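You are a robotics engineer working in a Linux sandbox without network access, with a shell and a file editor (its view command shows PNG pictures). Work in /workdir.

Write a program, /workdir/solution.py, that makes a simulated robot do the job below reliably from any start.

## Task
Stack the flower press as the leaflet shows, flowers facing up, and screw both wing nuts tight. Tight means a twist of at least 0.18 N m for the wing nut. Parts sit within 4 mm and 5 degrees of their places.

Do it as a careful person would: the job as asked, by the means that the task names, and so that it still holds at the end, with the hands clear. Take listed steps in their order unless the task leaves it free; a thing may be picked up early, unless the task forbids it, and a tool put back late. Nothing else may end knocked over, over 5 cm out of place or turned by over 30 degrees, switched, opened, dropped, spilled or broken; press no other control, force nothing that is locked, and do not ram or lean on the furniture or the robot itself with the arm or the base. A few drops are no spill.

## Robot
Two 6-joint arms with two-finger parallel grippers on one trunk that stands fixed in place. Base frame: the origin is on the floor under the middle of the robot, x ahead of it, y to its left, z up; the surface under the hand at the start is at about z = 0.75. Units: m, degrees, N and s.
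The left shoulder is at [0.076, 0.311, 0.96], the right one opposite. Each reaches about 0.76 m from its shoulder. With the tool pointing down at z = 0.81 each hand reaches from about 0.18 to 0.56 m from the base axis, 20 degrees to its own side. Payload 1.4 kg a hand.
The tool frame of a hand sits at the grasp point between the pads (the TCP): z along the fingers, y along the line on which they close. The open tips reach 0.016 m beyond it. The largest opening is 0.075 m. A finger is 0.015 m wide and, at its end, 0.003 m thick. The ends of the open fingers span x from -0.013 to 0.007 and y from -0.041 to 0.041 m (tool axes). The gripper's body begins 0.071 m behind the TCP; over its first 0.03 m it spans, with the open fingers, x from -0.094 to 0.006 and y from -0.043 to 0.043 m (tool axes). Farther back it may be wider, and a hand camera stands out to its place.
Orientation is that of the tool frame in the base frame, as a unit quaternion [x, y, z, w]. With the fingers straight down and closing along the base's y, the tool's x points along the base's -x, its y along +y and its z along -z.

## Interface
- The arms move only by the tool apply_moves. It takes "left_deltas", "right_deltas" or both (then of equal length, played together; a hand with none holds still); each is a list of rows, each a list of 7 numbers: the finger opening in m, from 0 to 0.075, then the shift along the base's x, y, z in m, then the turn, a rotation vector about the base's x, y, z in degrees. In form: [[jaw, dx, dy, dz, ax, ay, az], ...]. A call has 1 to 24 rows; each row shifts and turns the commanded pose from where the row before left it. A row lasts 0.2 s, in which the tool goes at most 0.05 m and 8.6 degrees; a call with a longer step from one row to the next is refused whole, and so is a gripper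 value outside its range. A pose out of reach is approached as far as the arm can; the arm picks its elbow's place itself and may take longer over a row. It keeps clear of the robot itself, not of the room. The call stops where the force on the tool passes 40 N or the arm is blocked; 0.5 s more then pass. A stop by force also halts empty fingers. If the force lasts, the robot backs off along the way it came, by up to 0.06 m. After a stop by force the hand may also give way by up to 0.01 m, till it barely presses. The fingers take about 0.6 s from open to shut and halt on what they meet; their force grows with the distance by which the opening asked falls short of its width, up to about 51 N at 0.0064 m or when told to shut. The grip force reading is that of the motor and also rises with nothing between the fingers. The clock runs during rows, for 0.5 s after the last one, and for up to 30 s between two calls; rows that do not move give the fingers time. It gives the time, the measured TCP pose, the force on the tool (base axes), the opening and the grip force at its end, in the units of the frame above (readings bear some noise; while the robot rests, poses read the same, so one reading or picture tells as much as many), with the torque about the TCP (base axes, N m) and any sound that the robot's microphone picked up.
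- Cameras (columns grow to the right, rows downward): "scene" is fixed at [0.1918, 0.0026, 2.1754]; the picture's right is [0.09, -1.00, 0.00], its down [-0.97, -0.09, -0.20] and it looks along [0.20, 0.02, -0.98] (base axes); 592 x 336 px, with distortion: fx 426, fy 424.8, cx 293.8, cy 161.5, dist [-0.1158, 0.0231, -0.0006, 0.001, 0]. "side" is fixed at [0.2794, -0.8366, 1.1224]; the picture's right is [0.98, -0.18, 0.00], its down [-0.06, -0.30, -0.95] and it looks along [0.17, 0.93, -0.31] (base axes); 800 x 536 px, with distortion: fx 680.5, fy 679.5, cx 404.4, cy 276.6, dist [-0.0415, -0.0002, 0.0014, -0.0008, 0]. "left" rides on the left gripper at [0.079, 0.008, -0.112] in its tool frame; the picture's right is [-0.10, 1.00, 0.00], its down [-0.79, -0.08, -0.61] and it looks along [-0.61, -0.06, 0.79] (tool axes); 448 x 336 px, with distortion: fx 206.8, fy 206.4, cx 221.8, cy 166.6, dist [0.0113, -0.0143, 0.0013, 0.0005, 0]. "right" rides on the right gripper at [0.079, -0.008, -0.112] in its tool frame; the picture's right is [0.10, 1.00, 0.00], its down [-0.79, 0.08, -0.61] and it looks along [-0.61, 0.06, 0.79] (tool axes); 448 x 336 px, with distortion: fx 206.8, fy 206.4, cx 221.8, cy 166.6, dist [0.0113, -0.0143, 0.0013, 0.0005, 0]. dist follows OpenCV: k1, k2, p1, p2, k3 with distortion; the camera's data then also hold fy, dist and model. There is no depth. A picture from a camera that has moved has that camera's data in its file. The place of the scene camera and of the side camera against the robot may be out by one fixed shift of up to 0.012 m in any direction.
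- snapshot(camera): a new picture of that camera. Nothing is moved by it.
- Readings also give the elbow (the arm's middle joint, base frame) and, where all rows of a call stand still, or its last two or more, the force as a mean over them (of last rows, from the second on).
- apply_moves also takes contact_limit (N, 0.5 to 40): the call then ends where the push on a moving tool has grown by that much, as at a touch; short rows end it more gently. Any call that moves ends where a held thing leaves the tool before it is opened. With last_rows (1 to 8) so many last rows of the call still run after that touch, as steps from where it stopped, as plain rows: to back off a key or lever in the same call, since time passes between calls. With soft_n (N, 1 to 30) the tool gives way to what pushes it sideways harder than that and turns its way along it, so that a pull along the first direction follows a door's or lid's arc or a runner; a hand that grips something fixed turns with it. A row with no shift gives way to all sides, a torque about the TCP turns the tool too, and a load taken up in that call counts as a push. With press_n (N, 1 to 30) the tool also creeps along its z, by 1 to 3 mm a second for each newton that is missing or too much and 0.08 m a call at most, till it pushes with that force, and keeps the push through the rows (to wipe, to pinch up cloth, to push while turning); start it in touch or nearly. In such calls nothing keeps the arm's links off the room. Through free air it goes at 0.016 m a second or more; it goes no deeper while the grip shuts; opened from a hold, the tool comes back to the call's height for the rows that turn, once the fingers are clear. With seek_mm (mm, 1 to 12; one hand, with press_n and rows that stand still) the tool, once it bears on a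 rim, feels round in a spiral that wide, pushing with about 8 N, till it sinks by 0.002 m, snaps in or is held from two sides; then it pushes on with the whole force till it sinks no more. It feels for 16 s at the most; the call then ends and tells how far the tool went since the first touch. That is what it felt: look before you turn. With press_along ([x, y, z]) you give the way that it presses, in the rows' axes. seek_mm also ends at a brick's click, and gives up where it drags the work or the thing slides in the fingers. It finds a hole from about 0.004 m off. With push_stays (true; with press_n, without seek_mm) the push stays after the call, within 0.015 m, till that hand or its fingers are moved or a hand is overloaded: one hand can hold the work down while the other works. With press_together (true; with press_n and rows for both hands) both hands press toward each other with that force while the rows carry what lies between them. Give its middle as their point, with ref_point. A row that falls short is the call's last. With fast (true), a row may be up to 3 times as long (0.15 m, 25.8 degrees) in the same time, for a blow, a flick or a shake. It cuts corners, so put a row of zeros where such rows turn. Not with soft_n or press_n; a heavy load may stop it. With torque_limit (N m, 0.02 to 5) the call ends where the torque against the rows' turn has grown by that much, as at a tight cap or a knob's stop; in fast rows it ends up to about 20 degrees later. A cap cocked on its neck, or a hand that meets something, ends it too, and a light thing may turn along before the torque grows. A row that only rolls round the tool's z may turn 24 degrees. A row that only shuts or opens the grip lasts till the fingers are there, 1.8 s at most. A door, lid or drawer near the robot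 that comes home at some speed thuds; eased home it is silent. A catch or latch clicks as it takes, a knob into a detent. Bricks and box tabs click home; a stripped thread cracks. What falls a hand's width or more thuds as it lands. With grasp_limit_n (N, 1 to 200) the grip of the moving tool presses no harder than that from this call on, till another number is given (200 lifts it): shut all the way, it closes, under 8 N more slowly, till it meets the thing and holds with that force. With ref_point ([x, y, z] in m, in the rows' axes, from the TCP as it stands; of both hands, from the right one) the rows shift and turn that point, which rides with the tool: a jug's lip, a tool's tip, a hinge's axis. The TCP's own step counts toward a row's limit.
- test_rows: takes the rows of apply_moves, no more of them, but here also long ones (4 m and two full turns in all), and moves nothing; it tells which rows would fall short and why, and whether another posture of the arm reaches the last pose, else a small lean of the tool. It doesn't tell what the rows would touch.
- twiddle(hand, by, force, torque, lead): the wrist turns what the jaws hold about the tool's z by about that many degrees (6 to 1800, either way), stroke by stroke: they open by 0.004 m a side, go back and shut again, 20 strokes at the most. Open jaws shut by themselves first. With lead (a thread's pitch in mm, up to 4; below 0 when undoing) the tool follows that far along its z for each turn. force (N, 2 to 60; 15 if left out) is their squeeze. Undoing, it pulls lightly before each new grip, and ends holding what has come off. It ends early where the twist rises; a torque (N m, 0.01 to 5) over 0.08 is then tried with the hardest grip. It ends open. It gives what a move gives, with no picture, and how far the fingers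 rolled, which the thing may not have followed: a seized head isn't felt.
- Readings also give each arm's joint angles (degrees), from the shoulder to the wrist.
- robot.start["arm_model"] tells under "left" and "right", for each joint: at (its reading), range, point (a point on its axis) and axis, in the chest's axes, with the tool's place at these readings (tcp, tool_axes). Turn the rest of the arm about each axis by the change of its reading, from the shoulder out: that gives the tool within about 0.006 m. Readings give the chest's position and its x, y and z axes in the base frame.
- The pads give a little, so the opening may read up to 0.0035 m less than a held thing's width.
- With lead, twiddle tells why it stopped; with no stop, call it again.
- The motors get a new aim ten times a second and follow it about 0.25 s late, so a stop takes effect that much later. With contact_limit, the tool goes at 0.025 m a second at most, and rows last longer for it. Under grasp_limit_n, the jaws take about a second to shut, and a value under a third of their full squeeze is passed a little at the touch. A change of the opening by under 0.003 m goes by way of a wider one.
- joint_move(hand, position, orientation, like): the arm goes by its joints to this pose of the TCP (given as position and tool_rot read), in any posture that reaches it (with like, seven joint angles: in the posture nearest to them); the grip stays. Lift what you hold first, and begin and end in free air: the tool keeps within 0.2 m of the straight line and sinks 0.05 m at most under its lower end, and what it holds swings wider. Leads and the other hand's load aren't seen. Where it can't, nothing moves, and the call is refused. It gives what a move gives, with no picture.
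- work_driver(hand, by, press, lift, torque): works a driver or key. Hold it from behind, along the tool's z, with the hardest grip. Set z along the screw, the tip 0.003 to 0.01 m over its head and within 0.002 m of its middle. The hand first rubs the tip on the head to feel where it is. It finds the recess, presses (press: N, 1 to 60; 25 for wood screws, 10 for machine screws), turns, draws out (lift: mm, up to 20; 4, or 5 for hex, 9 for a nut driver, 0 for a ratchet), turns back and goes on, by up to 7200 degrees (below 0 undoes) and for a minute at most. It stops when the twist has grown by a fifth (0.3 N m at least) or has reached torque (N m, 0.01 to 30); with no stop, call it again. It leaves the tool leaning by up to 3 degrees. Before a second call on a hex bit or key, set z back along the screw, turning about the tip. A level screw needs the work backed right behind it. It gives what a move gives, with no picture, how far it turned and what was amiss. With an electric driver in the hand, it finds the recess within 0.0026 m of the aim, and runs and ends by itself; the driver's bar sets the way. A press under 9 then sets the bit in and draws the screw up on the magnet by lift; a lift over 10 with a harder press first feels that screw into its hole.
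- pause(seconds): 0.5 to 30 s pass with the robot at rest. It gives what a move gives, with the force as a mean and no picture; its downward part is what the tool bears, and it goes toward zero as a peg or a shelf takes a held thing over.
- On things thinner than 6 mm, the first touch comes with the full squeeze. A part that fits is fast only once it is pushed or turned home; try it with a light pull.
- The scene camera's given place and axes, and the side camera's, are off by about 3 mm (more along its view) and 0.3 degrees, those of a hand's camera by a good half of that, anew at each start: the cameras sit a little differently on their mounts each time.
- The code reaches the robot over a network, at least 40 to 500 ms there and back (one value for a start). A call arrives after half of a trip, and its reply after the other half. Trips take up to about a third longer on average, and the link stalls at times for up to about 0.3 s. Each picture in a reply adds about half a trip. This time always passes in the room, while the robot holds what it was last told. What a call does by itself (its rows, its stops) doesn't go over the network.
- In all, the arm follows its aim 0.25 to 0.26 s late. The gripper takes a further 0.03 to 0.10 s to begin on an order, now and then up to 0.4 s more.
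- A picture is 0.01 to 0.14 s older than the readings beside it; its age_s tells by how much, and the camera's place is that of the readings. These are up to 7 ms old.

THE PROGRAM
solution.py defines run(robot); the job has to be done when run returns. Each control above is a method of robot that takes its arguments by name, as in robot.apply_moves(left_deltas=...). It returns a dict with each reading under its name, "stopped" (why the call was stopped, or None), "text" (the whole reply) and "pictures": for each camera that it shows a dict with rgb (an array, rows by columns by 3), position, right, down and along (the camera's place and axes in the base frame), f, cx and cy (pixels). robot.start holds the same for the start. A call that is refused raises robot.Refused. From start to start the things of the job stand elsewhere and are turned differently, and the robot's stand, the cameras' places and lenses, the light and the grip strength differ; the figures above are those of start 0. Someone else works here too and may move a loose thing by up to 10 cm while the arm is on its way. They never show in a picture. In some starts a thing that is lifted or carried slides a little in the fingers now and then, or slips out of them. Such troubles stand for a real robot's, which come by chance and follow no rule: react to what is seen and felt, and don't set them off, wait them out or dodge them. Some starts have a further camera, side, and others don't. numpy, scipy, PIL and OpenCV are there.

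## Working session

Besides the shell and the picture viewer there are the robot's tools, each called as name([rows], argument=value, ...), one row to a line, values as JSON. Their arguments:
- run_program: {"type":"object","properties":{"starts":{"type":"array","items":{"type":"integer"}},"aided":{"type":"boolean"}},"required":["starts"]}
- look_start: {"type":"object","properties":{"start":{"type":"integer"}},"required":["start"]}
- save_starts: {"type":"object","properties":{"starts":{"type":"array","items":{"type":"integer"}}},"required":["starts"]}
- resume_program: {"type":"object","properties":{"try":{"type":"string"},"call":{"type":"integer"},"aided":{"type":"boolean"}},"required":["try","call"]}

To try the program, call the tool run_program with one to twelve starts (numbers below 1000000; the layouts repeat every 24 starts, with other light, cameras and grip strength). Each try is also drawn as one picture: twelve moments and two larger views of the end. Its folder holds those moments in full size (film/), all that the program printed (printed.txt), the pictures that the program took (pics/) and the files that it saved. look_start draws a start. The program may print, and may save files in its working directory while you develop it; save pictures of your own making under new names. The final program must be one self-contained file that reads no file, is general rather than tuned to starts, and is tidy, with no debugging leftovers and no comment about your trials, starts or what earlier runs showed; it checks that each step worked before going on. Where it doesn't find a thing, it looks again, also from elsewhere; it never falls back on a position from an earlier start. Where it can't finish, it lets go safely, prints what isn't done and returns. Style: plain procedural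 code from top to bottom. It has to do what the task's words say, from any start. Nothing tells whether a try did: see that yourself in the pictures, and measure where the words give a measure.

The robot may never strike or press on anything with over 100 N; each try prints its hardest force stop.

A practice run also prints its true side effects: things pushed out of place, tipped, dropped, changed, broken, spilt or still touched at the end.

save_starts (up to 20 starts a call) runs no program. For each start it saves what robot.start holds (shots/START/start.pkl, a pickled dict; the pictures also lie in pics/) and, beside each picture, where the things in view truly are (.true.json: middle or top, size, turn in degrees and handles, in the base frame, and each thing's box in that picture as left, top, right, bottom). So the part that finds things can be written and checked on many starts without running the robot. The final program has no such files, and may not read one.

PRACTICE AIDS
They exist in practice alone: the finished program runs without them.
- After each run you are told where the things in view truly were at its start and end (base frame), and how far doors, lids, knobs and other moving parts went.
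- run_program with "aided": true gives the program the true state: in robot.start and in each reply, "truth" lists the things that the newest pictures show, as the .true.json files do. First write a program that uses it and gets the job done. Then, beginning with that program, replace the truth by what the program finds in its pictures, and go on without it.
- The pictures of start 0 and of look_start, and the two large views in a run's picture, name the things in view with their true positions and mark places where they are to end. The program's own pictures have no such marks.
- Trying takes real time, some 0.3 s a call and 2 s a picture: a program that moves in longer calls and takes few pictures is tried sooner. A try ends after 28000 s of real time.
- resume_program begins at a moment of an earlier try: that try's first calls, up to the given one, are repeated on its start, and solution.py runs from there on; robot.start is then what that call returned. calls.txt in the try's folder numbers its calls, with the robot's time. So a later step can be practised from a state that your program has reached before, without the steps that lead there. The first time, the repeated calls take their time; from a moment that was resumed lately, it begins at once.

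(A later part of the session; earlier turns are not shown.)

```bash
cd /workdir; cat src/40_handle.py
```

```text
# ---------------------------------------------------------------- handling flat parts

def survey():
    """With both arms out of the way, look over the whole table."""
    for hand in SIDE:
        park(hand)
    view = take_view('scene')
    return view, find_parts(view)


def sweep_views(stand_off):
    """Views from the hands' cameras that cover the table, each taken when it is asked for."""
    for spots, hand in itertools.product((SWEEP[:4], SWEEP[4:]), SIDE):
        for azimuth, radius, pitch in spots:
            park(PARTNER[hand])
            point = shoulder(hand) * [1, 1, 0] + turn(azimuth * SIDE[hand])[:3, 0] * radius + [0, 0, TABLE]
            travel(hand, viewpoint(hand, point, 0, pitch, stand_off), height=0.88, jaw=OPEN)
            yield take_view(hand)


def view_of(pose, stand_off):
    """A view of a place from the nearer hand, from another side at each retry."""
    hand = min(SIDE, key=lambda hand: radius_of(hand, pose))
    park(PARTNER[hand])
    pitch = 10 + 100 * max(radius_of(hand, pose) - 0.5, 0)
    heading = (0, 30, -30)[state['retry'] % 3]
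    travel(hand, viewpoint(hand, pose[:3, 3], heading, pitch, stand_off), height=0.88, jaw=OPEN)
    return take_view(hand)


def off_the_press(parts):
    return [part for part in parts if part['kind'] != 'base' and overlap(part, base_part()) < 0.5]


def loose_parts(kind):
    """The flat parts beside the press. If the scene camera shows none of a kind, the hands go and look for one."""
    parts = off_the_press(survey()[1])
    if any(part['kind'] == kind for part in parts):
        return parts
    for view in sweep_views(0.33):
        for hint in off_the_press(find_parts(view) + find_parts(take_view('scene'))):
            if not any(overlap(hint, part) > 0.5 for part in parts):
                parts += [part for part in find_parts(view_of(hint['at'], 0.26)) if overlap(part, hint) > 0.5]
            if any(part['kind'] == kind for part in parts):
                return parts
    raise Trouble(f'no {kind} is to be seen')


def stack_height():
    return sum(SIZE[kind][2] for kind in state['stack'])


def base_part():
    return {'kind': 'base', 'at': state['base']}


def clear_of_press(poses, balls=HAND_BALLS):
    """Whether balls on the hand stay off the stack, the bolts and their nuts, for an array of tool poses."""
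    local = (inverse(state['base']) @ poses)[..., None, :3, :]
    x, y, z = np.moveaxis((local[..., :3] @ balls[:, :3, None])[..., 0] + local[..., 3], -1, 0)
    boxes = [(np.abs(x) - 0.11, np.abs(y) - 0.04, z + 0.006), (np.abs(x) - 0.11, np.abs(y) - 0.03, z - stack_height() + 0.006)]
    for side in (1, -1):
        size = 0.017 if side in state['nuts'] else 0.006
        boxes.append((np.abs(x - side * BOLT_X) - size, np.abs(y) - size, z - BOLT_HEIGHT - size))
    return (np.linalg.norm(np.maximum(boxes, 0), axis=1) > balls[:, 3]).all((0, -1))


def grip_on(end, pitch, roll):
    """A tool pose in a flat part's frame: the fingers beside it, near the end that is under the camera."""
    depth = 0.0072 + 0.00012 * abs(roll) - 0.004 * abs(np.sin(np.radians(pitch)))
    return turn(end) @ shift(GRIP_X, 0, -depth) @ hang(0, pitch, roll) @ shift(z=-TIP)


def grip_choices(rolls=(0, 4, -4, 8, -8), pitches=(0, 10, -10, 20, 30)):
    """The grips on a flat part, and what speaks against each."""
    choices = list(itertools.product((0, 180), pitches, rolls))
    return (np.array([grip_on(*choice) for choice in choices]),
            np.array([0.12 * abs(pitch) + 0.8 * abs(roll) for _, pitch, roll in choices]))


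def comfort(hand, poses, rise):
    """How well a hand reaches poses and the way above them: 0 at best, very low where it does not."""
    margin = np.minimum(ease(hand, poses), ease(hand, shift(z=rise) @ poses))
    return np.where(margin > 0, np.minimum(margin, 14) - 14, -1000)


def look_at(hand, part, freedom):
    """Fit a part in a new picture of a hand's camera; None if it is not there."""
    view = take_view(hand)
    fit = refine(view, part, freedom)
    for widen in (1, 2):
        if not sound(fit):
            correction = search(view, [part], part['at'], freedom * widen)
            fit = refine(view, {**part, 'at': correction @ part['at']}, freedom)
    return fit if sound(fit, 0.65) else None


def press_at(view, base):
    """The base and its stack as one part, with those of their edges that stand out in a view."""
    if not state['stack']:
        return {'kind': 'base', 'at': base}
    layers, rows = [('base', np.eye(4)), (state['stack'][-1], state['top'])], []
    for (kind, place), (other, other_place) in itertools.permutations(layers):
        points, normals, sides = outline(kind, holes=False)
        points = apply(place, points)
        beside = without(view, corners({'kind': other, 'at': base @ other_place}), margin=1)
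        keep = seen(beside, project(view, apply(base, points + 0.002 * normals)))
        rows.append((points[keep], normals[keep], sides[keep]))
    if not any(len(points) for points, _, _ in rows):
        raise Trouble('the press is not in view')
    return {'kind': 'base', 'at': base, 'outline': tuple(np.concatenate(column) for column in zip(*rows))}


def end_support(view, base):
    """How many of the parallel edges at the press's ends show where a pose of the base puts them."""
    layers = [('base', base), ('base', base @ shift(z=-SIZE['base'][2]))]
    layers += [(kind, base @ state['top']) for kind in state['stack'][-1:]]
    support = 0
    for kind, pose in layers:
        points, normals, sides = outline(kind, holes=False)
        misses, _, visible = measure_edges(view, pose, (points[sides < 2], normals[sides < 2], sides[sides < 2]), 0, 2)
        support += (np.abs(misses) < 1.3).sum() / max(visible.sum(), 10)
    return support


def see_base(view, guess, *hidden, just_seen=False):
    """The base's pose in a hand's view, apart from what hides it.

    If it was just seen from about here, its long sides are enough: its end may lie in the hand's shadow.
    """
    view = without(view, *hidden, margin=2)
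    if just_seen:
        fit = refine(view, press_at(view, guess), spread([1.5, 3, 2.5], [0.5, 0.5, 1]), (4, 2.5, 2.5, 2))
        if np.any(fit['sides'][2:4] > 0.7) and fit['fit'] > 0.4 and distance(fit['at'], guess) < 0.005:
            return fit['at']
    for widen in (0, 1, 2):
        if widen:
            guess = search(view, [press_at(view, guess)], guess,
                           spread([6 * widen, 6 * widen, 2], [0.3, 0.3, 3 * widen])) @ guess
        fits = [refine(view, press_at(view, guess @ shift(x)), spread([4, 4, 2.5], [0.5, 0.5, 1.5]))
                for x in (0, 0.005, -0.005)]
        fit = max(fits, key=lambda fit: 2 * fit['fit'] + end_support(view, fit['at']) - 30 * distance(fit['at'], guess))
        if fit['fit'] > 0.75 - 0.07 * widen and not np.any(np.fmax(fit['sides'][0:4:2], fit['sides'][1:4:2]) < 0.5):
            return fit['at']
    raise Trouble('the base is not where it was seen')


def inspect(hand, part, grip):
    """From above the place of a grip, find just where a part lies."""
    for rise, back in ((0.07, 0.0), (0.12, 0.03)):
        hover = shift(z=rise) @ part['at'] @ grip @ shift(x=back)
        travel(hand, within_reach(hand, hover), jaw=OPEN)
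        fit = look_at(hand, part, spread([5, 5, 6], [6, 4, 2]))
        if fit:
            return fit
    raise Trouble(f"the {part['kind']} is not where it was seen")


def close_on(hand, goal, opening):
    """Come down round a thing with open fingers and shut them. Gives the width of what they hold."""
    goal = shift(z=max(TABLE - 0.001 - apply(goal, (0.004, 0, TIP))[2], 0)) @ goal
    move(hand, raised(hand, goal, 0.024), jaw=opening, speed=0.12, settle=1)
    trim(hand, raised(hand, goal, 0.019), 0.002)
    steer(hand, shift(z=0.001) @ goal)
    trim(hand, goal, 0.002)
    return set_jaw(hand, 0.0)


def grasp(hand, kind, goal, opening):
    if not WIDTHS[kind][0] < close_on(hand, goal, opening) < WIDTHS[kind][1]:
        raise Trouble(f'the fingers missed the {kind}')


def touch_down(hand, touch):
    """Feel down to a pose at which the tool must touch something, and learn from that how far it is below its camera."""
    move(hand, raised(hand, touch, 0.024), speed=0.12, settle=1)
    trim(hand, raised(hand, touch, 0.02), 0.002)
    for step in (0.014, *[0.006] * 6):
        before = tool_at(hand)[2, 3]
        move(hand, shift(z=-step) @ aim_of(hand), speed=0.06, settle=1)
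        if before - tool_at(hand)[2, 3] < 0.0025:
            break
    excess = tool_at(hand)[2, 3] - touch[2, 3]
    if abs(state['excess'][hand] + excess) > 0.011:
        raise Trouble('the fingers do not touch at the height they should')
    state['excess'][hand] += excess
    errors = state['errors'][hand].copy()
    errors[12] -= excess
    errors[13:16] += excess * camera_on(hand, touch)[2, :3]
    state['errors'][hand], state['shift'][hand] = errors, arm_shift(hand, errors)


def rise(hand, by, jaw=None):
    move(hand, raised(hand, aim_of(hand), by), speed=0.1, jaw=jaw, settle=1)


def held_fit(view):
    """Find where the flat part sits in the fingers; if it has slid, its near hole tells how far."""
    held = state['held']
    if width_of(view['camera']) < 0.045:
        raise Trouble(f"the {held['kind']} slipped out of the fingers")
    pose, freedom = view['tool'] @ held['at'], spread([1.5, 0.6, 1], [1, 1.5, 0.6])
    fit = refine(view, {'kind': held['kind'], 'at': pose}, freedom, (3, 2, 2), GRIP_X)
    if not (fit['sides'][4] > 0.6 and fit['fit'] > 0.7):
        for slide, droop in itertools.product(np.linspace(-0.015, 0.015, 11), np.radians([0, 5, 10, 16])):
            start = pose @ shift(GRIP_X) @ spin(1, droop) @ shift(slide - GRIP_X)
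            other = refine(view, {**fit, 'at': start}, freedom, (3, 2), GRIP_X)
            if other['sides'][4] > 0.7 and other['fit'] > fit['fit'] + 0.1 - 0.3 * (fit['sides'][4] < 0.15):
                fit = other
    if fit['fit'] < 0.45:
        raise Trouble(f"the {held['kind']} is not seen in the fingers")
    held['at'] = inverse(view['tool']) @ fit['at']
    return fit


def pick_up(hand, part, grip):
    """Take a flat part. In the hand, its x points away from the camera."""
    end = turn(0 if grip[0, 0] < 0 else 180)
    grasp(hand, 'plate', part['at'] @ grip, 0.07)
    state['held'] = {'kind': part['kind'], 'hand': hand, 'from': part['at'] @ end,
                     'at': inverse(tool_at(hand)) @ part['at'] @ end}
    state['held']['at'][1, 3] = (inverse(grip) @ end)[1, 3]
    rise(hand, 0.05)
    held_fit(take_view(hand))


def let_go(hand, opening=0.07):
    set_jaw(hand, opening)
    state['held'] = None
    rise(hand, 0.06)


def put_down(hand, place):
    """Lay the held part at a place."""
    goal = place @ inverse(state['held']['at'])
    travel(hand, raised(hand, goal, 0.03), speed=0.15)
    if state['held']['kind'] in RINGS:
        touch_down(hand, goal)
        move(hand, tool_at(hand), speed=0.05)
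    else:
        trim(hand, raised(hand, goal, 0.02), 0.003)
        steer(hand, goal, speed=0.05)
    let_go(hand, min(width_of(hand) + 0.015, OPEN))


def reaching_out(point, direction, lean):
    """The two tool poses with the fingertips at a point that lean out in a direction, one finger under the other."""
    return np.array([shift(*point) @ hang(direction + 90 * side, 0, -lean * side) @ shift(z=-TIP) for side in (1, -1)])


def slide(hand, start, way):
    """Lower the fingertips onto a pose, and slide them along a way with a light push."""
    trim(hand, raised(hand, start, 0.012), 0.003)
    pressed = shift(z=-0.013) @ nudge(aim_of(hand), start, tool_at(hand))
    move(hand, pressed, speed=0.05, settle=1)
    pressed[2, 3] = min(pressed[2, 3], start[2, 3] - 0.01)
    follow(hand, [shift(*way * t) @ pressed for t in np.linspace(0, 1, int(np.linalg.norm(way) / 0.006) + 2)])
    for _ in range(2):
        left = (start[:2, 3] + way - tool_at(hand)[:2, 3]) @ way / (way @ way)
        move(hand, shift(*way * max(left, 0)) @ aim_of(hand), speed=0.04, settle=1)


def drag(hand, part, way):
    """Pull a flat part along with the tips of the shut fingers, leaning as far as the reach needs."""
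    poses = np.concatenate([reaching_out(part['at'][:3, 3], azimuth_of(hand, part['at']) + sway, lean)
                            for lean in (25, 35) for sway in (10, -10)])
    poses = np.stack([poses, shift(*way) @ poses], 1)
    scores = (comfort(hand, poses, 0.02) - 1000 * ~clear_of_press(poses)).min(1) - 0.05 * np.arange(len(poses))
    if scores.max() < -100:
        raise Trouble(f"the {part['kind']} is out of reach")
    travel(hand, raised(hand, poses[scores.argmax(), 0], 0.03), jaw=0.0)
    slide(hand, poses[scores.argmax(), 0], way)
    move(hand, shift(z=0.05) @ tool_at(hand), speed=0.1)


def carry_by_edge(hand, part, way):
    """Pinch the near edge of a far part on its rest, with one finger under it, and lay it down nearer."""
    back, opening = way / np.linalg.norm(way), 0.028

    def pinches(inside, lift):
        point = np.r_[part['at'][:2, 3] + back * (SIZE[part['kind']][1] / 2 - inside), REST_TOP + 0.001 + lift]
        return np.concatenate([reaching_out(point, np.degrees(np.arctan2(-back[1], -back[0])), lean) for lean in (48, 52)])

    choice = (np.minimum(ease(hand, pinches(0.016, 0)), 5) - 1000 * ~clear_of_press(shift(*way) @ pinches(0, 0))).argmax()
    travel(hand, raised(hand, pinches(-0.015, 0)[choice], 0.05), jaw=opening)
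    part = look_at(hand, part, spread([5, 5, 4], [2, 2, 2]))
    if not part:
        raise Trouble('the far part is not where it was seen')
    touch_down(hand, pinches(-0.018, 0)[choice])
    move(hand, pinches(-0.012, 0.018)[choice], speed=0.06, settle=1)
    for inside in (-0.012, 0.013):
        steer(hand, pinches(inside, 0.004)[choice], speed=0.06)
        trim(hand, pinches(inside, 0.004)[choice], 0.0025)
    if set_jaw(hand, 0.0, grasp_limit_n=15) < 0.0005:
        raise Trouble(f"the fingers missed the {part['kind']}")
    lifted = pinches(0.022, 0.05)[choice]
    move(hand, within_reach(hand, lifted), shift(*way) @ lifted, shift(*way, -0.027) @ lifted, speed=0.08, settle=1)
    set_jaw(hand, opening, grasp_limit_n=200)
    move(hand, *(shift(*way) @ pinches(*stop)[choice] for stop in ((0.01, 0.002), (-0.022, 0.002), (-0.022, 0.06))), speed=0.08)
```

```bash
cd /workdir; cat src/45_arrange.py src/50_stack.py src/80_run.py
```

```text
# ---------------------------------------------------------------- making room to work

def bolt_tip(base, side):
    return base @ shift(side * BOLT_X, 0, BOLT_HEIGHT)


def facing_away(hand, bases):
    """Poses of the base, turned so that the bolt at -x is on this hand's side."""
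    return np.where(bases[..., 1:2, :1] * SIDE[hand] < 0, bases, bases @ turn(180))


def locate_base(hand):
    """Look at the base from above with a hand's camera."""
    travel(hand, viewpoint(hand, state['base'][:3, 3], (0, 40, -40)[state['retry'] % 3], 15, 0.23), height=0.88)
    state['base'] = level(see_base(take_view(hand), state['base']), BASE_TOP)


def work_costs(bases):
    """What speaks against each place for the base: both hands lay plates on it, and either turns each nut."""
    grips, strains = grip_choices(rolls=(0,), pitches=(0, 10, 20, 30))
    near = grips[:, 0, 3] < 0
    cost = sum((2 * strains[near] - comfort(hand, facing_away(hand, bases)[:, None] @ grips[near], 0.06)).min(1)
               for hand in SIDE) + 200 * np.maximum(np.abs(bases[:, 0, 0]) - 0.45, 0)
    for side in (1, -1):
        tips = bolt_tip(bases, side)[:, :2, 3]
        radius = np.min([np.linalg.norm(tips - (state['shift'][hand][:2, 3] + shoulder(hand)[:2]), axis=1)
                         for hand in SIDE], axis=0)
        cost += 250 * np.maximum(radius - 0.45, 0) + 1000 * np.maximum(radius - 0.52, 0) + 500 * np.maximum(0.3 - radius, 0)
    return cost


def plan_carry(goal):
    """The best way to carry the base by a bolt: its score, the hand, the grip and the pose to reach."""
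    height = stack_height() + 0.004
    options = []
    for hand, side in itertools.product(SIDE, (1, -1)):
        heading = azimuth_of(hand, bolt_tip(state['base'], side)) - yaw_of(state['base'])
        leans = list(itertools.product(range(-75, 76, 15), (0, 15, 28, 38, 45)))
        grips = np.array([shift(side * BOLT_X, 0, height + 0.0004 * max(pitch - 30, 0)) @ hang(heading + sway, pitch)
                          @ shift(z=-TIP) for sway, pitch in leans])
        first = comfort(hand, state['base'] @ grips, 0.03) - [0.1 * pitch + 0.01 * abs(sway) for sway, pitch in leans]
        for end in (goal, goal @ turn(180)):
            scores = first + comfort(hand, end @ grips, 0.05) - 0.06 * abs(wrap(yaw_of(end) - yaw_of(state['base'])))
            options.append((scores.max(), hand, grips[scores.argmax()], end))
    return max(options, key=lambda option: option[0])


def gap_to(bases, nut):
    """How far the middle of a wing nut is from the footprint of the base, for an array of its poses."""
    local = (inverse(bases) @ nut['at'])[..., :2, 3]
    return np.linalg.norm(np.maximum(np.abs(local) - np.array(SIZE['base'][:2]) / 2, 0), axis=-1)


def choose_work_place(bare):
    """The place for the base that suits the work best, and what speaks against it. Wing nuts may have to make way."""
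    places, gaps = free_places('base', bare | round_nuts() | footprint(base_part(), 0.012), 0.011)
    middle = (places[:, 0, 3] < 0.6) & (np.abs(places[:, 1, 3]) < 0.25)
    places, gaps = places[middle], gaps[middle]
    turned = np.abs(wrap(np.degrees(np.arctan2(places[:, 1, 0], places[:, 0, 0])) - yaw_of(state['base']), 180))
    costs = (work_costs(places) + 300 * np.maximum(0.03 - gaps, 0) + 0.03 * turned
             + 15 * np.linalg.norm(places[:, :2, 3] - state['base'][:2, 3], axis=1))
    for nut in state['loose']['nut']:
        costs += np.where(gap_to(places, nut) < NUT_ROOM, 15, 300 * np.maximum(0.054 - gap_to(places, nut), 0))
    for index in np.argsort(costs)[:200:5]:
        if plan_carry(places[index])[0] > -100:
            return places[index], costs[index]
    raise Trouble('there is no place for the base that both hands reach')


def carry_base(goal):
    """Lift the base by one of its bolts, over whatever stands in the way, and set it down at a goal."""
    _, hand, grip, end = plan_carry(goal)
    travel(hand, raised(hand, state['base'] @ grip, 0.075), height=0.88, jaw=OPEN)
    state['base'] = level(see_base(take_view(hand), state['base']), BASE_TOP)
    grasp(hand, 'bolt', state['base'] @ grip, 0.04)
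    grip = inverse(state['base']) @ tool_at(hand)
    state['held'] = {'kind': 'base', 'hand': hand}
    rise(hand, 0.06)
    move(hand, raised(hand, end @ grip, 0.06), speed=0.08, settle=2)
    for height in (0.025, 0.018, 0.0):
        steer(hand, shift(z=height) @ end @ grip, speed=0.04)
    trim(hand, end @ grip, 0.003)
    state['base'] = level(tool_at(hand) @ inverse(grip), BASE_TOP)
    move(hand, shift(z=-0.002) @ tool_at(hand), speed=0.05)
    let_go(hand, 0.04)
    locate_base(hand)


def pull_closer(hand, part, others):
    """Drag a part across its length toward the arm, as far as it is needed and the way is free."""
    across = part['at'][:2, 1] * np.sign(part['at'][:2, 1] @ (shoulder(hand)[:2] - part['at'][:2, 3]))
    way = 0.0
    while way < 0.3:
        moved = {**part, 'at': shift(*across * (way + 0.005)) @ part['at']}
        if radius_of(hand, moved['at']) < 0.44 or any(overlap(moved, other, 0.022) > 0 for other in others):
            break
        way += 0.005
    if way > 0.09 and radius_of(hand, part['at']) > 0.635:
        carry_by_edge(hand, part, across * (way - 0.06))
    elif way > 0.01:
        drag(hand, part, across * way)
    return way > 0.01


def clear_board(board, bare):
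    """Take the board off the blotters and lay it on the bare table."""
    hand = 'right' if board['at'][1, 3] < 0.1 else 'left'
    travel(hand, viewpoint(hand, board['at'][:3, 3], 0, 20, 0.22), jaw=OPEN)
    board = look_at(hand, board, spread([6, 6, 8], [8, 5, 2])) or board
    places, gaps = free_places('board', bare, 0.016)
    costs = 300 * np.maximum(0.035 - gaps, 0) + 20 * np.abs(places[:, 1, 3] + 0.45)
    order = np.argsort(costs)[:1500]
    places, costs = np.r_[places[order], places[order] @ turn(180)], np.tile(costs[order], 2)
    grips, strains = grip_choices(rolls=(0, 5, -5, 10, -10))
    first = comfort(hand, board['at'] @ grips, 0.02) - strains + 100 * ((board['at'] @ grips)[:, 2, 3] - TABLE)
    first -= 1000 * ~clear_of_press(board['at'] @ grips)
    if first.max() < -100:
        drag(hand, board, 0.06 * (shoulder(hand)[:2] - board['at'][:2, 3]) / radius_of(hand, board['at']))
        return
    scores = first + comfort(hand, places[:, None] @ grips, 0.03) - costs[:, None]
    place, grip = np.unravel_index(scores.argmax(), scores.shape)
    if scores.max() < -100:
        raise Trouble('there is no free place for the board')
    pick_up(hand, inspect(hand, board, grips[grip]), grips[grip])
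    put_down(hand, places[place] @ turn(0 if grips[grip][0, 0] < 0 else 180))
# ---------------------------------------------------------------- putting a hole over a bolt

def next_aim(misses, clearance):
    """The likeliest place for a hole to drop on its bolt, given the measured places where it did not."""
    grid = np.stack(np.meshgrid(*[np.linspace(-0.004, 0.004, 33)] * 2), -1)
    odds = 1 / (1 + (grid ** 2).sum(-1) / 0.0012 ** 2) ** 2
    for miss in misses:
        odds *= 1 - 0.7 * np.exp(-(((grid - miss) ** 2).sum(-1) / clearance ** 2) ** 2)
    return grid.reshape(-1, 2)[ndimage.gaussian_filter(odds, 3).argmax()]


def peck(hand, low, stroke):
    """Go up, round and straight down to a pose. On the same way, friction leaves about the same error."""
    high = shift(z=stroke) @ low
    aside = shift(*turn(azimuth_of(hand, low))[:2, :2] @ (-0.005, 0.005))
    move(hand, shift(z=high[2, 3] - aim_of(hand)[2, 3]) @ aim_of(hand), aside @ high, high, low, speed=0.06, settle=1)


def find_bolt(hand, gap_now, clearance, depth, sink):
    """Peck at a bolt until the held thing's hole sinks over it, by up to depth.

    gap_now() measures the way from the bolt's tip to the hole. The first peck ends in the air.
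    """
    centred = shift(*-gap_now()) @ aim_of(hand)
    peck(hand, shift(z=0.006) @ centred, 0.016)
    centred = shift(*-gap_now()) @ aim_of(hand)
    misses = []
    for attempt in range(20):
        aim = next_aim(misses, clearance)
        peck(hand, shift(*aim, -depth) @ centred, depth + 0.012)
        gap = gap_now()
        if gap[2] < -sink and np.linalg.norm(gap[:2]) < 0.004:
            return
        misses.append(gap[:2])
        centred = shift(*(aim - gap[:2]) * max(0.3, 1 / (attempt + 1.4))) @ centred
    raise Trouble(f"the {state['held']['kind']} does not go on the bolt")


# ---------------------------------------------------------------- stacking

def watch_far_bolt(hand):
    """Bring a hand's camera to look in along the base at the far bolt; gives the base as it sees it."""
    tip = bolt_tip(state['base'], 1)
    leans = list(itertools.product(range(-70, 71, 10), (-45, -35)))
    poses = np.array([sighting(hand, tip[:3, 3], yaw_of(tip) + aside, pitch, 0.21) for aside, pitch in leans])
    scores = comfort(hand, poses, 0.02) - [0.2 * (abs(aside) + pitch) for aside, pitch in leans]
    travel(hand, within_reach(hand, poses[scores.argmax()]), height=0.9, jaw=OPEN)
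    return see_base(take_view(hand), state['base'])


def held_over_base(hand, just_seen=True):
    """The held part's pose on the base, as its own hand's camera sees the near ends of both."""
    view = take_view(hand)
    part = held_fit(view)
    state['base'] = see_base(view, level(state['base'], BASE_TOP), corners(part, 0.001), just_seen=just_seen)
    return inverse(state['base']) @ part['at']


def seen_from_far_end(hand, kind, pose):
    """Make a part's pose on the base exact at the far end, with the watching hand's camera."""
    view = take_view(hand)
    part = {'kind': kind, 'at': state['watched'] @ pose}
    state['watched'] = see_base(view, state['watched'], *([corners(part, 0.003)] if state['held'] else []))
    part['at'] = state['watched'] @ pose
    freedom = spread([0.4, 0.5, 1.5], [1.5, 2, 1])
    starts = [part['at'] @ shift(-BOLT_X) @ spin(1, -tilt) @ turn(yaw) @ shift(BOLT_X)
              for tilt in np.radians([0, 3, -3, 7, 11]) for yaw in (0, 1.5, -1.5)]
    fits = [refine(view, {**part, 'at': start}, freedom, (4, 2.5, 2), -BOLT_X) for start in starts]
    fit = max(fits, key=lambda fit: np.nansum(fit['sides'] * [1, 0, 0.5, 0.5, 1]))
    if not np.any(fit['sides'][[0, 4]] > 0.55):
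        raise Trouble(f'the far end of the {kind} is not seen')
    return inverse(state['watched']) @ fit['at']


def hole_gaps(kind, pose):
    """The ways from the near and the far bolt's tip to the holes in a part's underside."""
    return np.array([apply(pose, (x, 0, -SIZE[kind][2])) - (x, 0, BOLT_HEIGHT) for x in (-BOLT_X, BOLT_X)])


def hole_pose(kind, height, tilt=3.5):
    """A part's pose on the base with its near hole at a height over the bolt's tip and its far end raised."""
    return shift(-BOLT_X, 0, BOLT_HEIGHT + height) @ spin(1, -np.radians(tilt)) @ shift(BOLT_X, 0, SIZE[kind][2])


def lay_on_bolts(hand):
    """Thread the held part on the near bolt, then on the far one, and let it down."""
    kind, watcher = state['held']['kind'], PARTNER[hand]

    def measure(just_seen=True):
        return seen_from_far_end(watcher, kind, held_over_base(hand, just_seen))

    def corrected(pose, wanted):
        goal = state['base'] @ wanted @ inverse(state['base'] @ pose) @ tool_at(hand)
        return nudge(aim_of(hand), goal, tool_at(hand))

    state['watched'] = watch_far_bolt(watcher)
    beside = shift(y=-0.085 * SIDE[hand]) @ hole_pose(kind, 0.03)
    travel(hand, state['base'] @ beside @ inverse(state['held']['at']), 0.85, speed=0.15)
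    held_fit(take_view(hand))
    move(hand, corrected(held_over_base(hand, just_seen=False), hole_pose(kind, 0.022)), speed=0.1, settle=1)
    move(hand, corrected(measure(just_seen=False), hole_pose(kind, 0.014)), speed=0.08, settle=1)
    find_bolt(hand, lambda: state['base'][:3, :3] @ hole_gaps(kind, held_over_base(hand))[0], 0.001, 0.007, 0.0025)

    pose = measure()
    for attempt in range(10):
        if hole_gaps(kind, pose)[1, 2] < -0.0045:
            break
        if attempt:
            move(hand, shift(z=0.016) @ aim_of(hand), speed=0.05, settle=1)
            pose = measure()
        if hole_gaps(kind, pose)[0, 2] > -0.001:
            raise Trouble(f'the {kind} came off the near bolt')
        move(hand, corrected(pose, hole_pose(kind, hole_gaps(kind, pose)[0, 2])), speed=0.04)
        for _ in range(3):
            move(hand, shift(z=-0.02 - hole_gaps(kind, pose)[0, 2]) @ aim_of(hand), speed=0.04, settle=1)
            pose = measure()
            if np.any(hole_gaps(kind, pose)[:, 2] < (-0.0175, -0.0045)):
                break
    else:
        raise Trouble(f'the {kind} does not go on the far bolt')

    lowest = stack_height() - BOLT_HEIGHT + max(0.0095 - SIZE[kind][2], 0.001)
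    move(hand, corrected(pose, hole_pose(kind, min(lowest, hole_gaps(kind, pose)[0, 2]), tilt=1)), speed=0.04, settle=1)
    let_go(hand)
    state['stack'].append(kind)
    state['top'], state['placer'] = shift(z=stack_height()), (hand, aim_of(hand))


def pat_down():
    """Pat both ends of the stack with the shut fingers."""
    for hand in SIDE:
        park(PARTNER[hand])
        spot = facing_away(hand, state['base']) @ shift(-0.06, 0, stack_height())
        poses = np.array([spot @ hang(heading, 15) @ shift(z=-TIP) for heading in range(-90, 91, 15)])
        pose = poses[comfort(hand, poses, 0.05).argmax()]
        travel(hand, raised(hand, pose, 0.05), jaw=0.0)
        move(hand, shift(z=-0.008) @ pose, raised(hand, pose, 0.06), speed=0.05)


def check_top():
    """Make sure from both ends that the top part lies flat and square on the stack, and note just where."""
    (hand, above), kind, seat = state['placer'], state['stack'][-1], shift(z=stack_height())
    if state['retry']:
        pat_down()
        state['watched'] = watch_far_bolt(PARTNER[hand])
        travel(hand, raised(hand, above, 0.015 * state['retry']), jaw=OPEN)
    view = take_view(hand)
    base = see_base(view, level(state['base'], BASE_TOP))
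    state['base'] = level(base, BASE_TOP)
    near = refine(view, {'kind': kind, 'at': base @ seat}, spread([1.5, 1, 0.5], [0.2, 0.2, 0.4]), (3, 2, 2))
    far = hole_gaps(kind, seen_from_far_end(PARTNER[hand], kind, seat))[1] - hole_gaps(kind, seat)[1]
    if not np.any(near['sides'][[1, 4]] > 0.4) or np.abs(far[:2]).max() > 0.004 or far[2] > 0.012:
        raise Trouble(f'the {kind} does not lie flat on the stack')
    offsets = np.clip([(hole_gaps(kind, inverse(base) @ near['at']) - hole_gaps(kind, seat))[0], far], -0.001, 0.001)
    state['top'] = seat @ shift(*offsets.mean(0)[:2]) @ spin(2, (offsets[1, 1] - offsets[0, 1]) / (2 * BOLT_X))


def plan_transfer(hand, part):
    """The best grip for taking a part to the bolts: its score, the grip, and the base turned to match."""
    grips, strains = grip_choices()
    ends = np.array([turn(0 if grip[0, 0] < 0 else 180) for grip in grips])
    first = comfort(hand, part['at'] @ grips, 0.015) - strains - 1000 * ~clear_of_press(part['at'] @ grips)
    base = facing_away(hand, state['base'])
    scores = first + 1.5 * comfort(hand, base @ shift(z=stack_height() + 0.01) @ ends @ grips, 0.05)
    return scores.max(), grips[scores.argmax()], base


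def stack_part(kind):
    """Find the nearest part of a kind, pull it into reach if need be, and put it on the bolts."""
    if state['retry'] and not state['stack']:
        place_base()
    for _ in range(4):
        parts = loose_parts(kind)
        choices = [(hand, part) for hand in SIDE for part in parts if part['kind'] == kind]
        hand, part = min(choices, key=lambda choice: radius_of(choice[0], choice[1]['at']))
        score, grip, base = plan_transfer(hand, part)
        if score > -9 or radius_of(hand, part['at']) < 0.47 or not pull_closer(
                hand, part, [base_part(), *(other for other in parts if other is not part)]):
            break
    if score < -100:
        raise Trouble(f'the {kind} is out of reach')
    state['base'] = base
    pick_up(hand, inspect(hand, part, grip), grip)
    lay_on_bolts(hand)


# ---------------------------------------------------------------- the job

def find_base():
    """Look for the base in the scene camera's picture, unless it still is where it was."""
    scene, parts = survey()
    if 'base' in state and sound(refine(scene, press_at(scene, state['base']), spread(2, 0.5), (2, 1.5))):
        return
    bases = [part['at'] for part in parts if part['kind'] == 'base']
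    if not bases:
        raise Trouble('the base is not to be seen')
    yaw = yaw_of(state.get('base', np.eye(4)))
    state['base'] = shift(*bases[0][:2, 3], BASE_TOP) @ turn(yaw + wrap(yaw_of(bases[0]) - yaw, 180))


def get_ready():
    scene, parts = survey()
    if not any(part['kind'] == 'base' for part in parts):
        raise Trouble('the base is not to be seen')
    find_edges(scene)
    calibrate(*survey())
    find_base()


def free_the_blotters():
    for _ in range(4):
        scene, parts = survey()
        board = next((part for part in parts if part['kind'] == 'board'), None)
        if not board:
            raise Trouble('the board is not to be seen')
        if {part['kind'] for part in parts if not part['covered']} >= set(BLOTTERS):
            return
        bare = bare_table(scene)
        goal, _ = choose_work_place(bare)
        clear_board(board, bare & ~footprint({'kind': 'base', 'at': goal}, 0.02))
    raise Trouble('the blotters are not all to be seen')


def place_base():
    """Carry the base to where both hands can work on it, after moving the wing nuts that stand there."""
    find_base()
    goal, cost = choose_work_place(bare_table(survey()[0]))
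    if work_costs(state['base'][None])[0] < cost + 3:
        return
    for known in [nut for nut in state['loose']['nut'] if gap_to(goal, nut) < NUT_ROOM]:
        nut = look_again_at(known)
        if not nut or not move_nut(nut, SIDE, 0, goal):
            raise Trouble('a wing nut could not be moved out of the way')
    carry_base(goal)


def recover():
    """Lay down what is held, and take both hands up and away."""
    held = state['held']
    try:
        if held and held['kind'] != 'base' and width_of(held['hand']) > 0.004:
            rise(held['hand'], 0.05)
            put_down(held['hand'], held['from'])
    except Trouble as trouble:
        print(f"While laying down the {held['kind']}: {trouble}")
    state['held'] = None
    for hand in SIDE:
        follow(hand, path(hand, aim_of(hand), tool_at(hand), 0.05))
        set_jaw(hand, min(width_of(hand) + 0.014, OPEN), grasp_limit_n=200)
        follow(hand, path(hand, aim_of(hand), raised(hand, aim_of(hand), 0.06 * (tool_at(hand)[2, 3] < 0.87)), 0.1))


def run(robot):
    begin(robot)
    steps = [('calibrating', get_ready), ('looking for the wing nuts', sweep, 'nut', 2),
             ('clearing the blotters', free_the_blotters), ('placing the base', place_base)]
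    for kind in LEAFLET_ORDER:
        steps += [(f'stacking the {kind}', stack_part, kind), (f'checking the {kind}', check_top)]
    steps += [('putting on a washer', put_on_washer, side) for side in (-1, 1)]
    steps += [('screwing on a wing nut', screw_down, side) for side in (-1, 1)]
    steps += [('trying a wing nut again', screw_down, side) for side in (-1, 1)]
    for number, (name, step, *arguments) in enumerate(steps):
        for state['retry'] in range(7):
            try:
                if state['retry'] and 'base' in state:
                    find_base()
                step(*arguments)
                break
            except (Trouble, robot.Refused, ValueError, IndexError, cv2.error) as trouble:
                print(f'While {name}: {trouble}')
                recover()
        else:
            print('Not done:', ', '.join(name for name, *_ in steps[number:]))
            return
```

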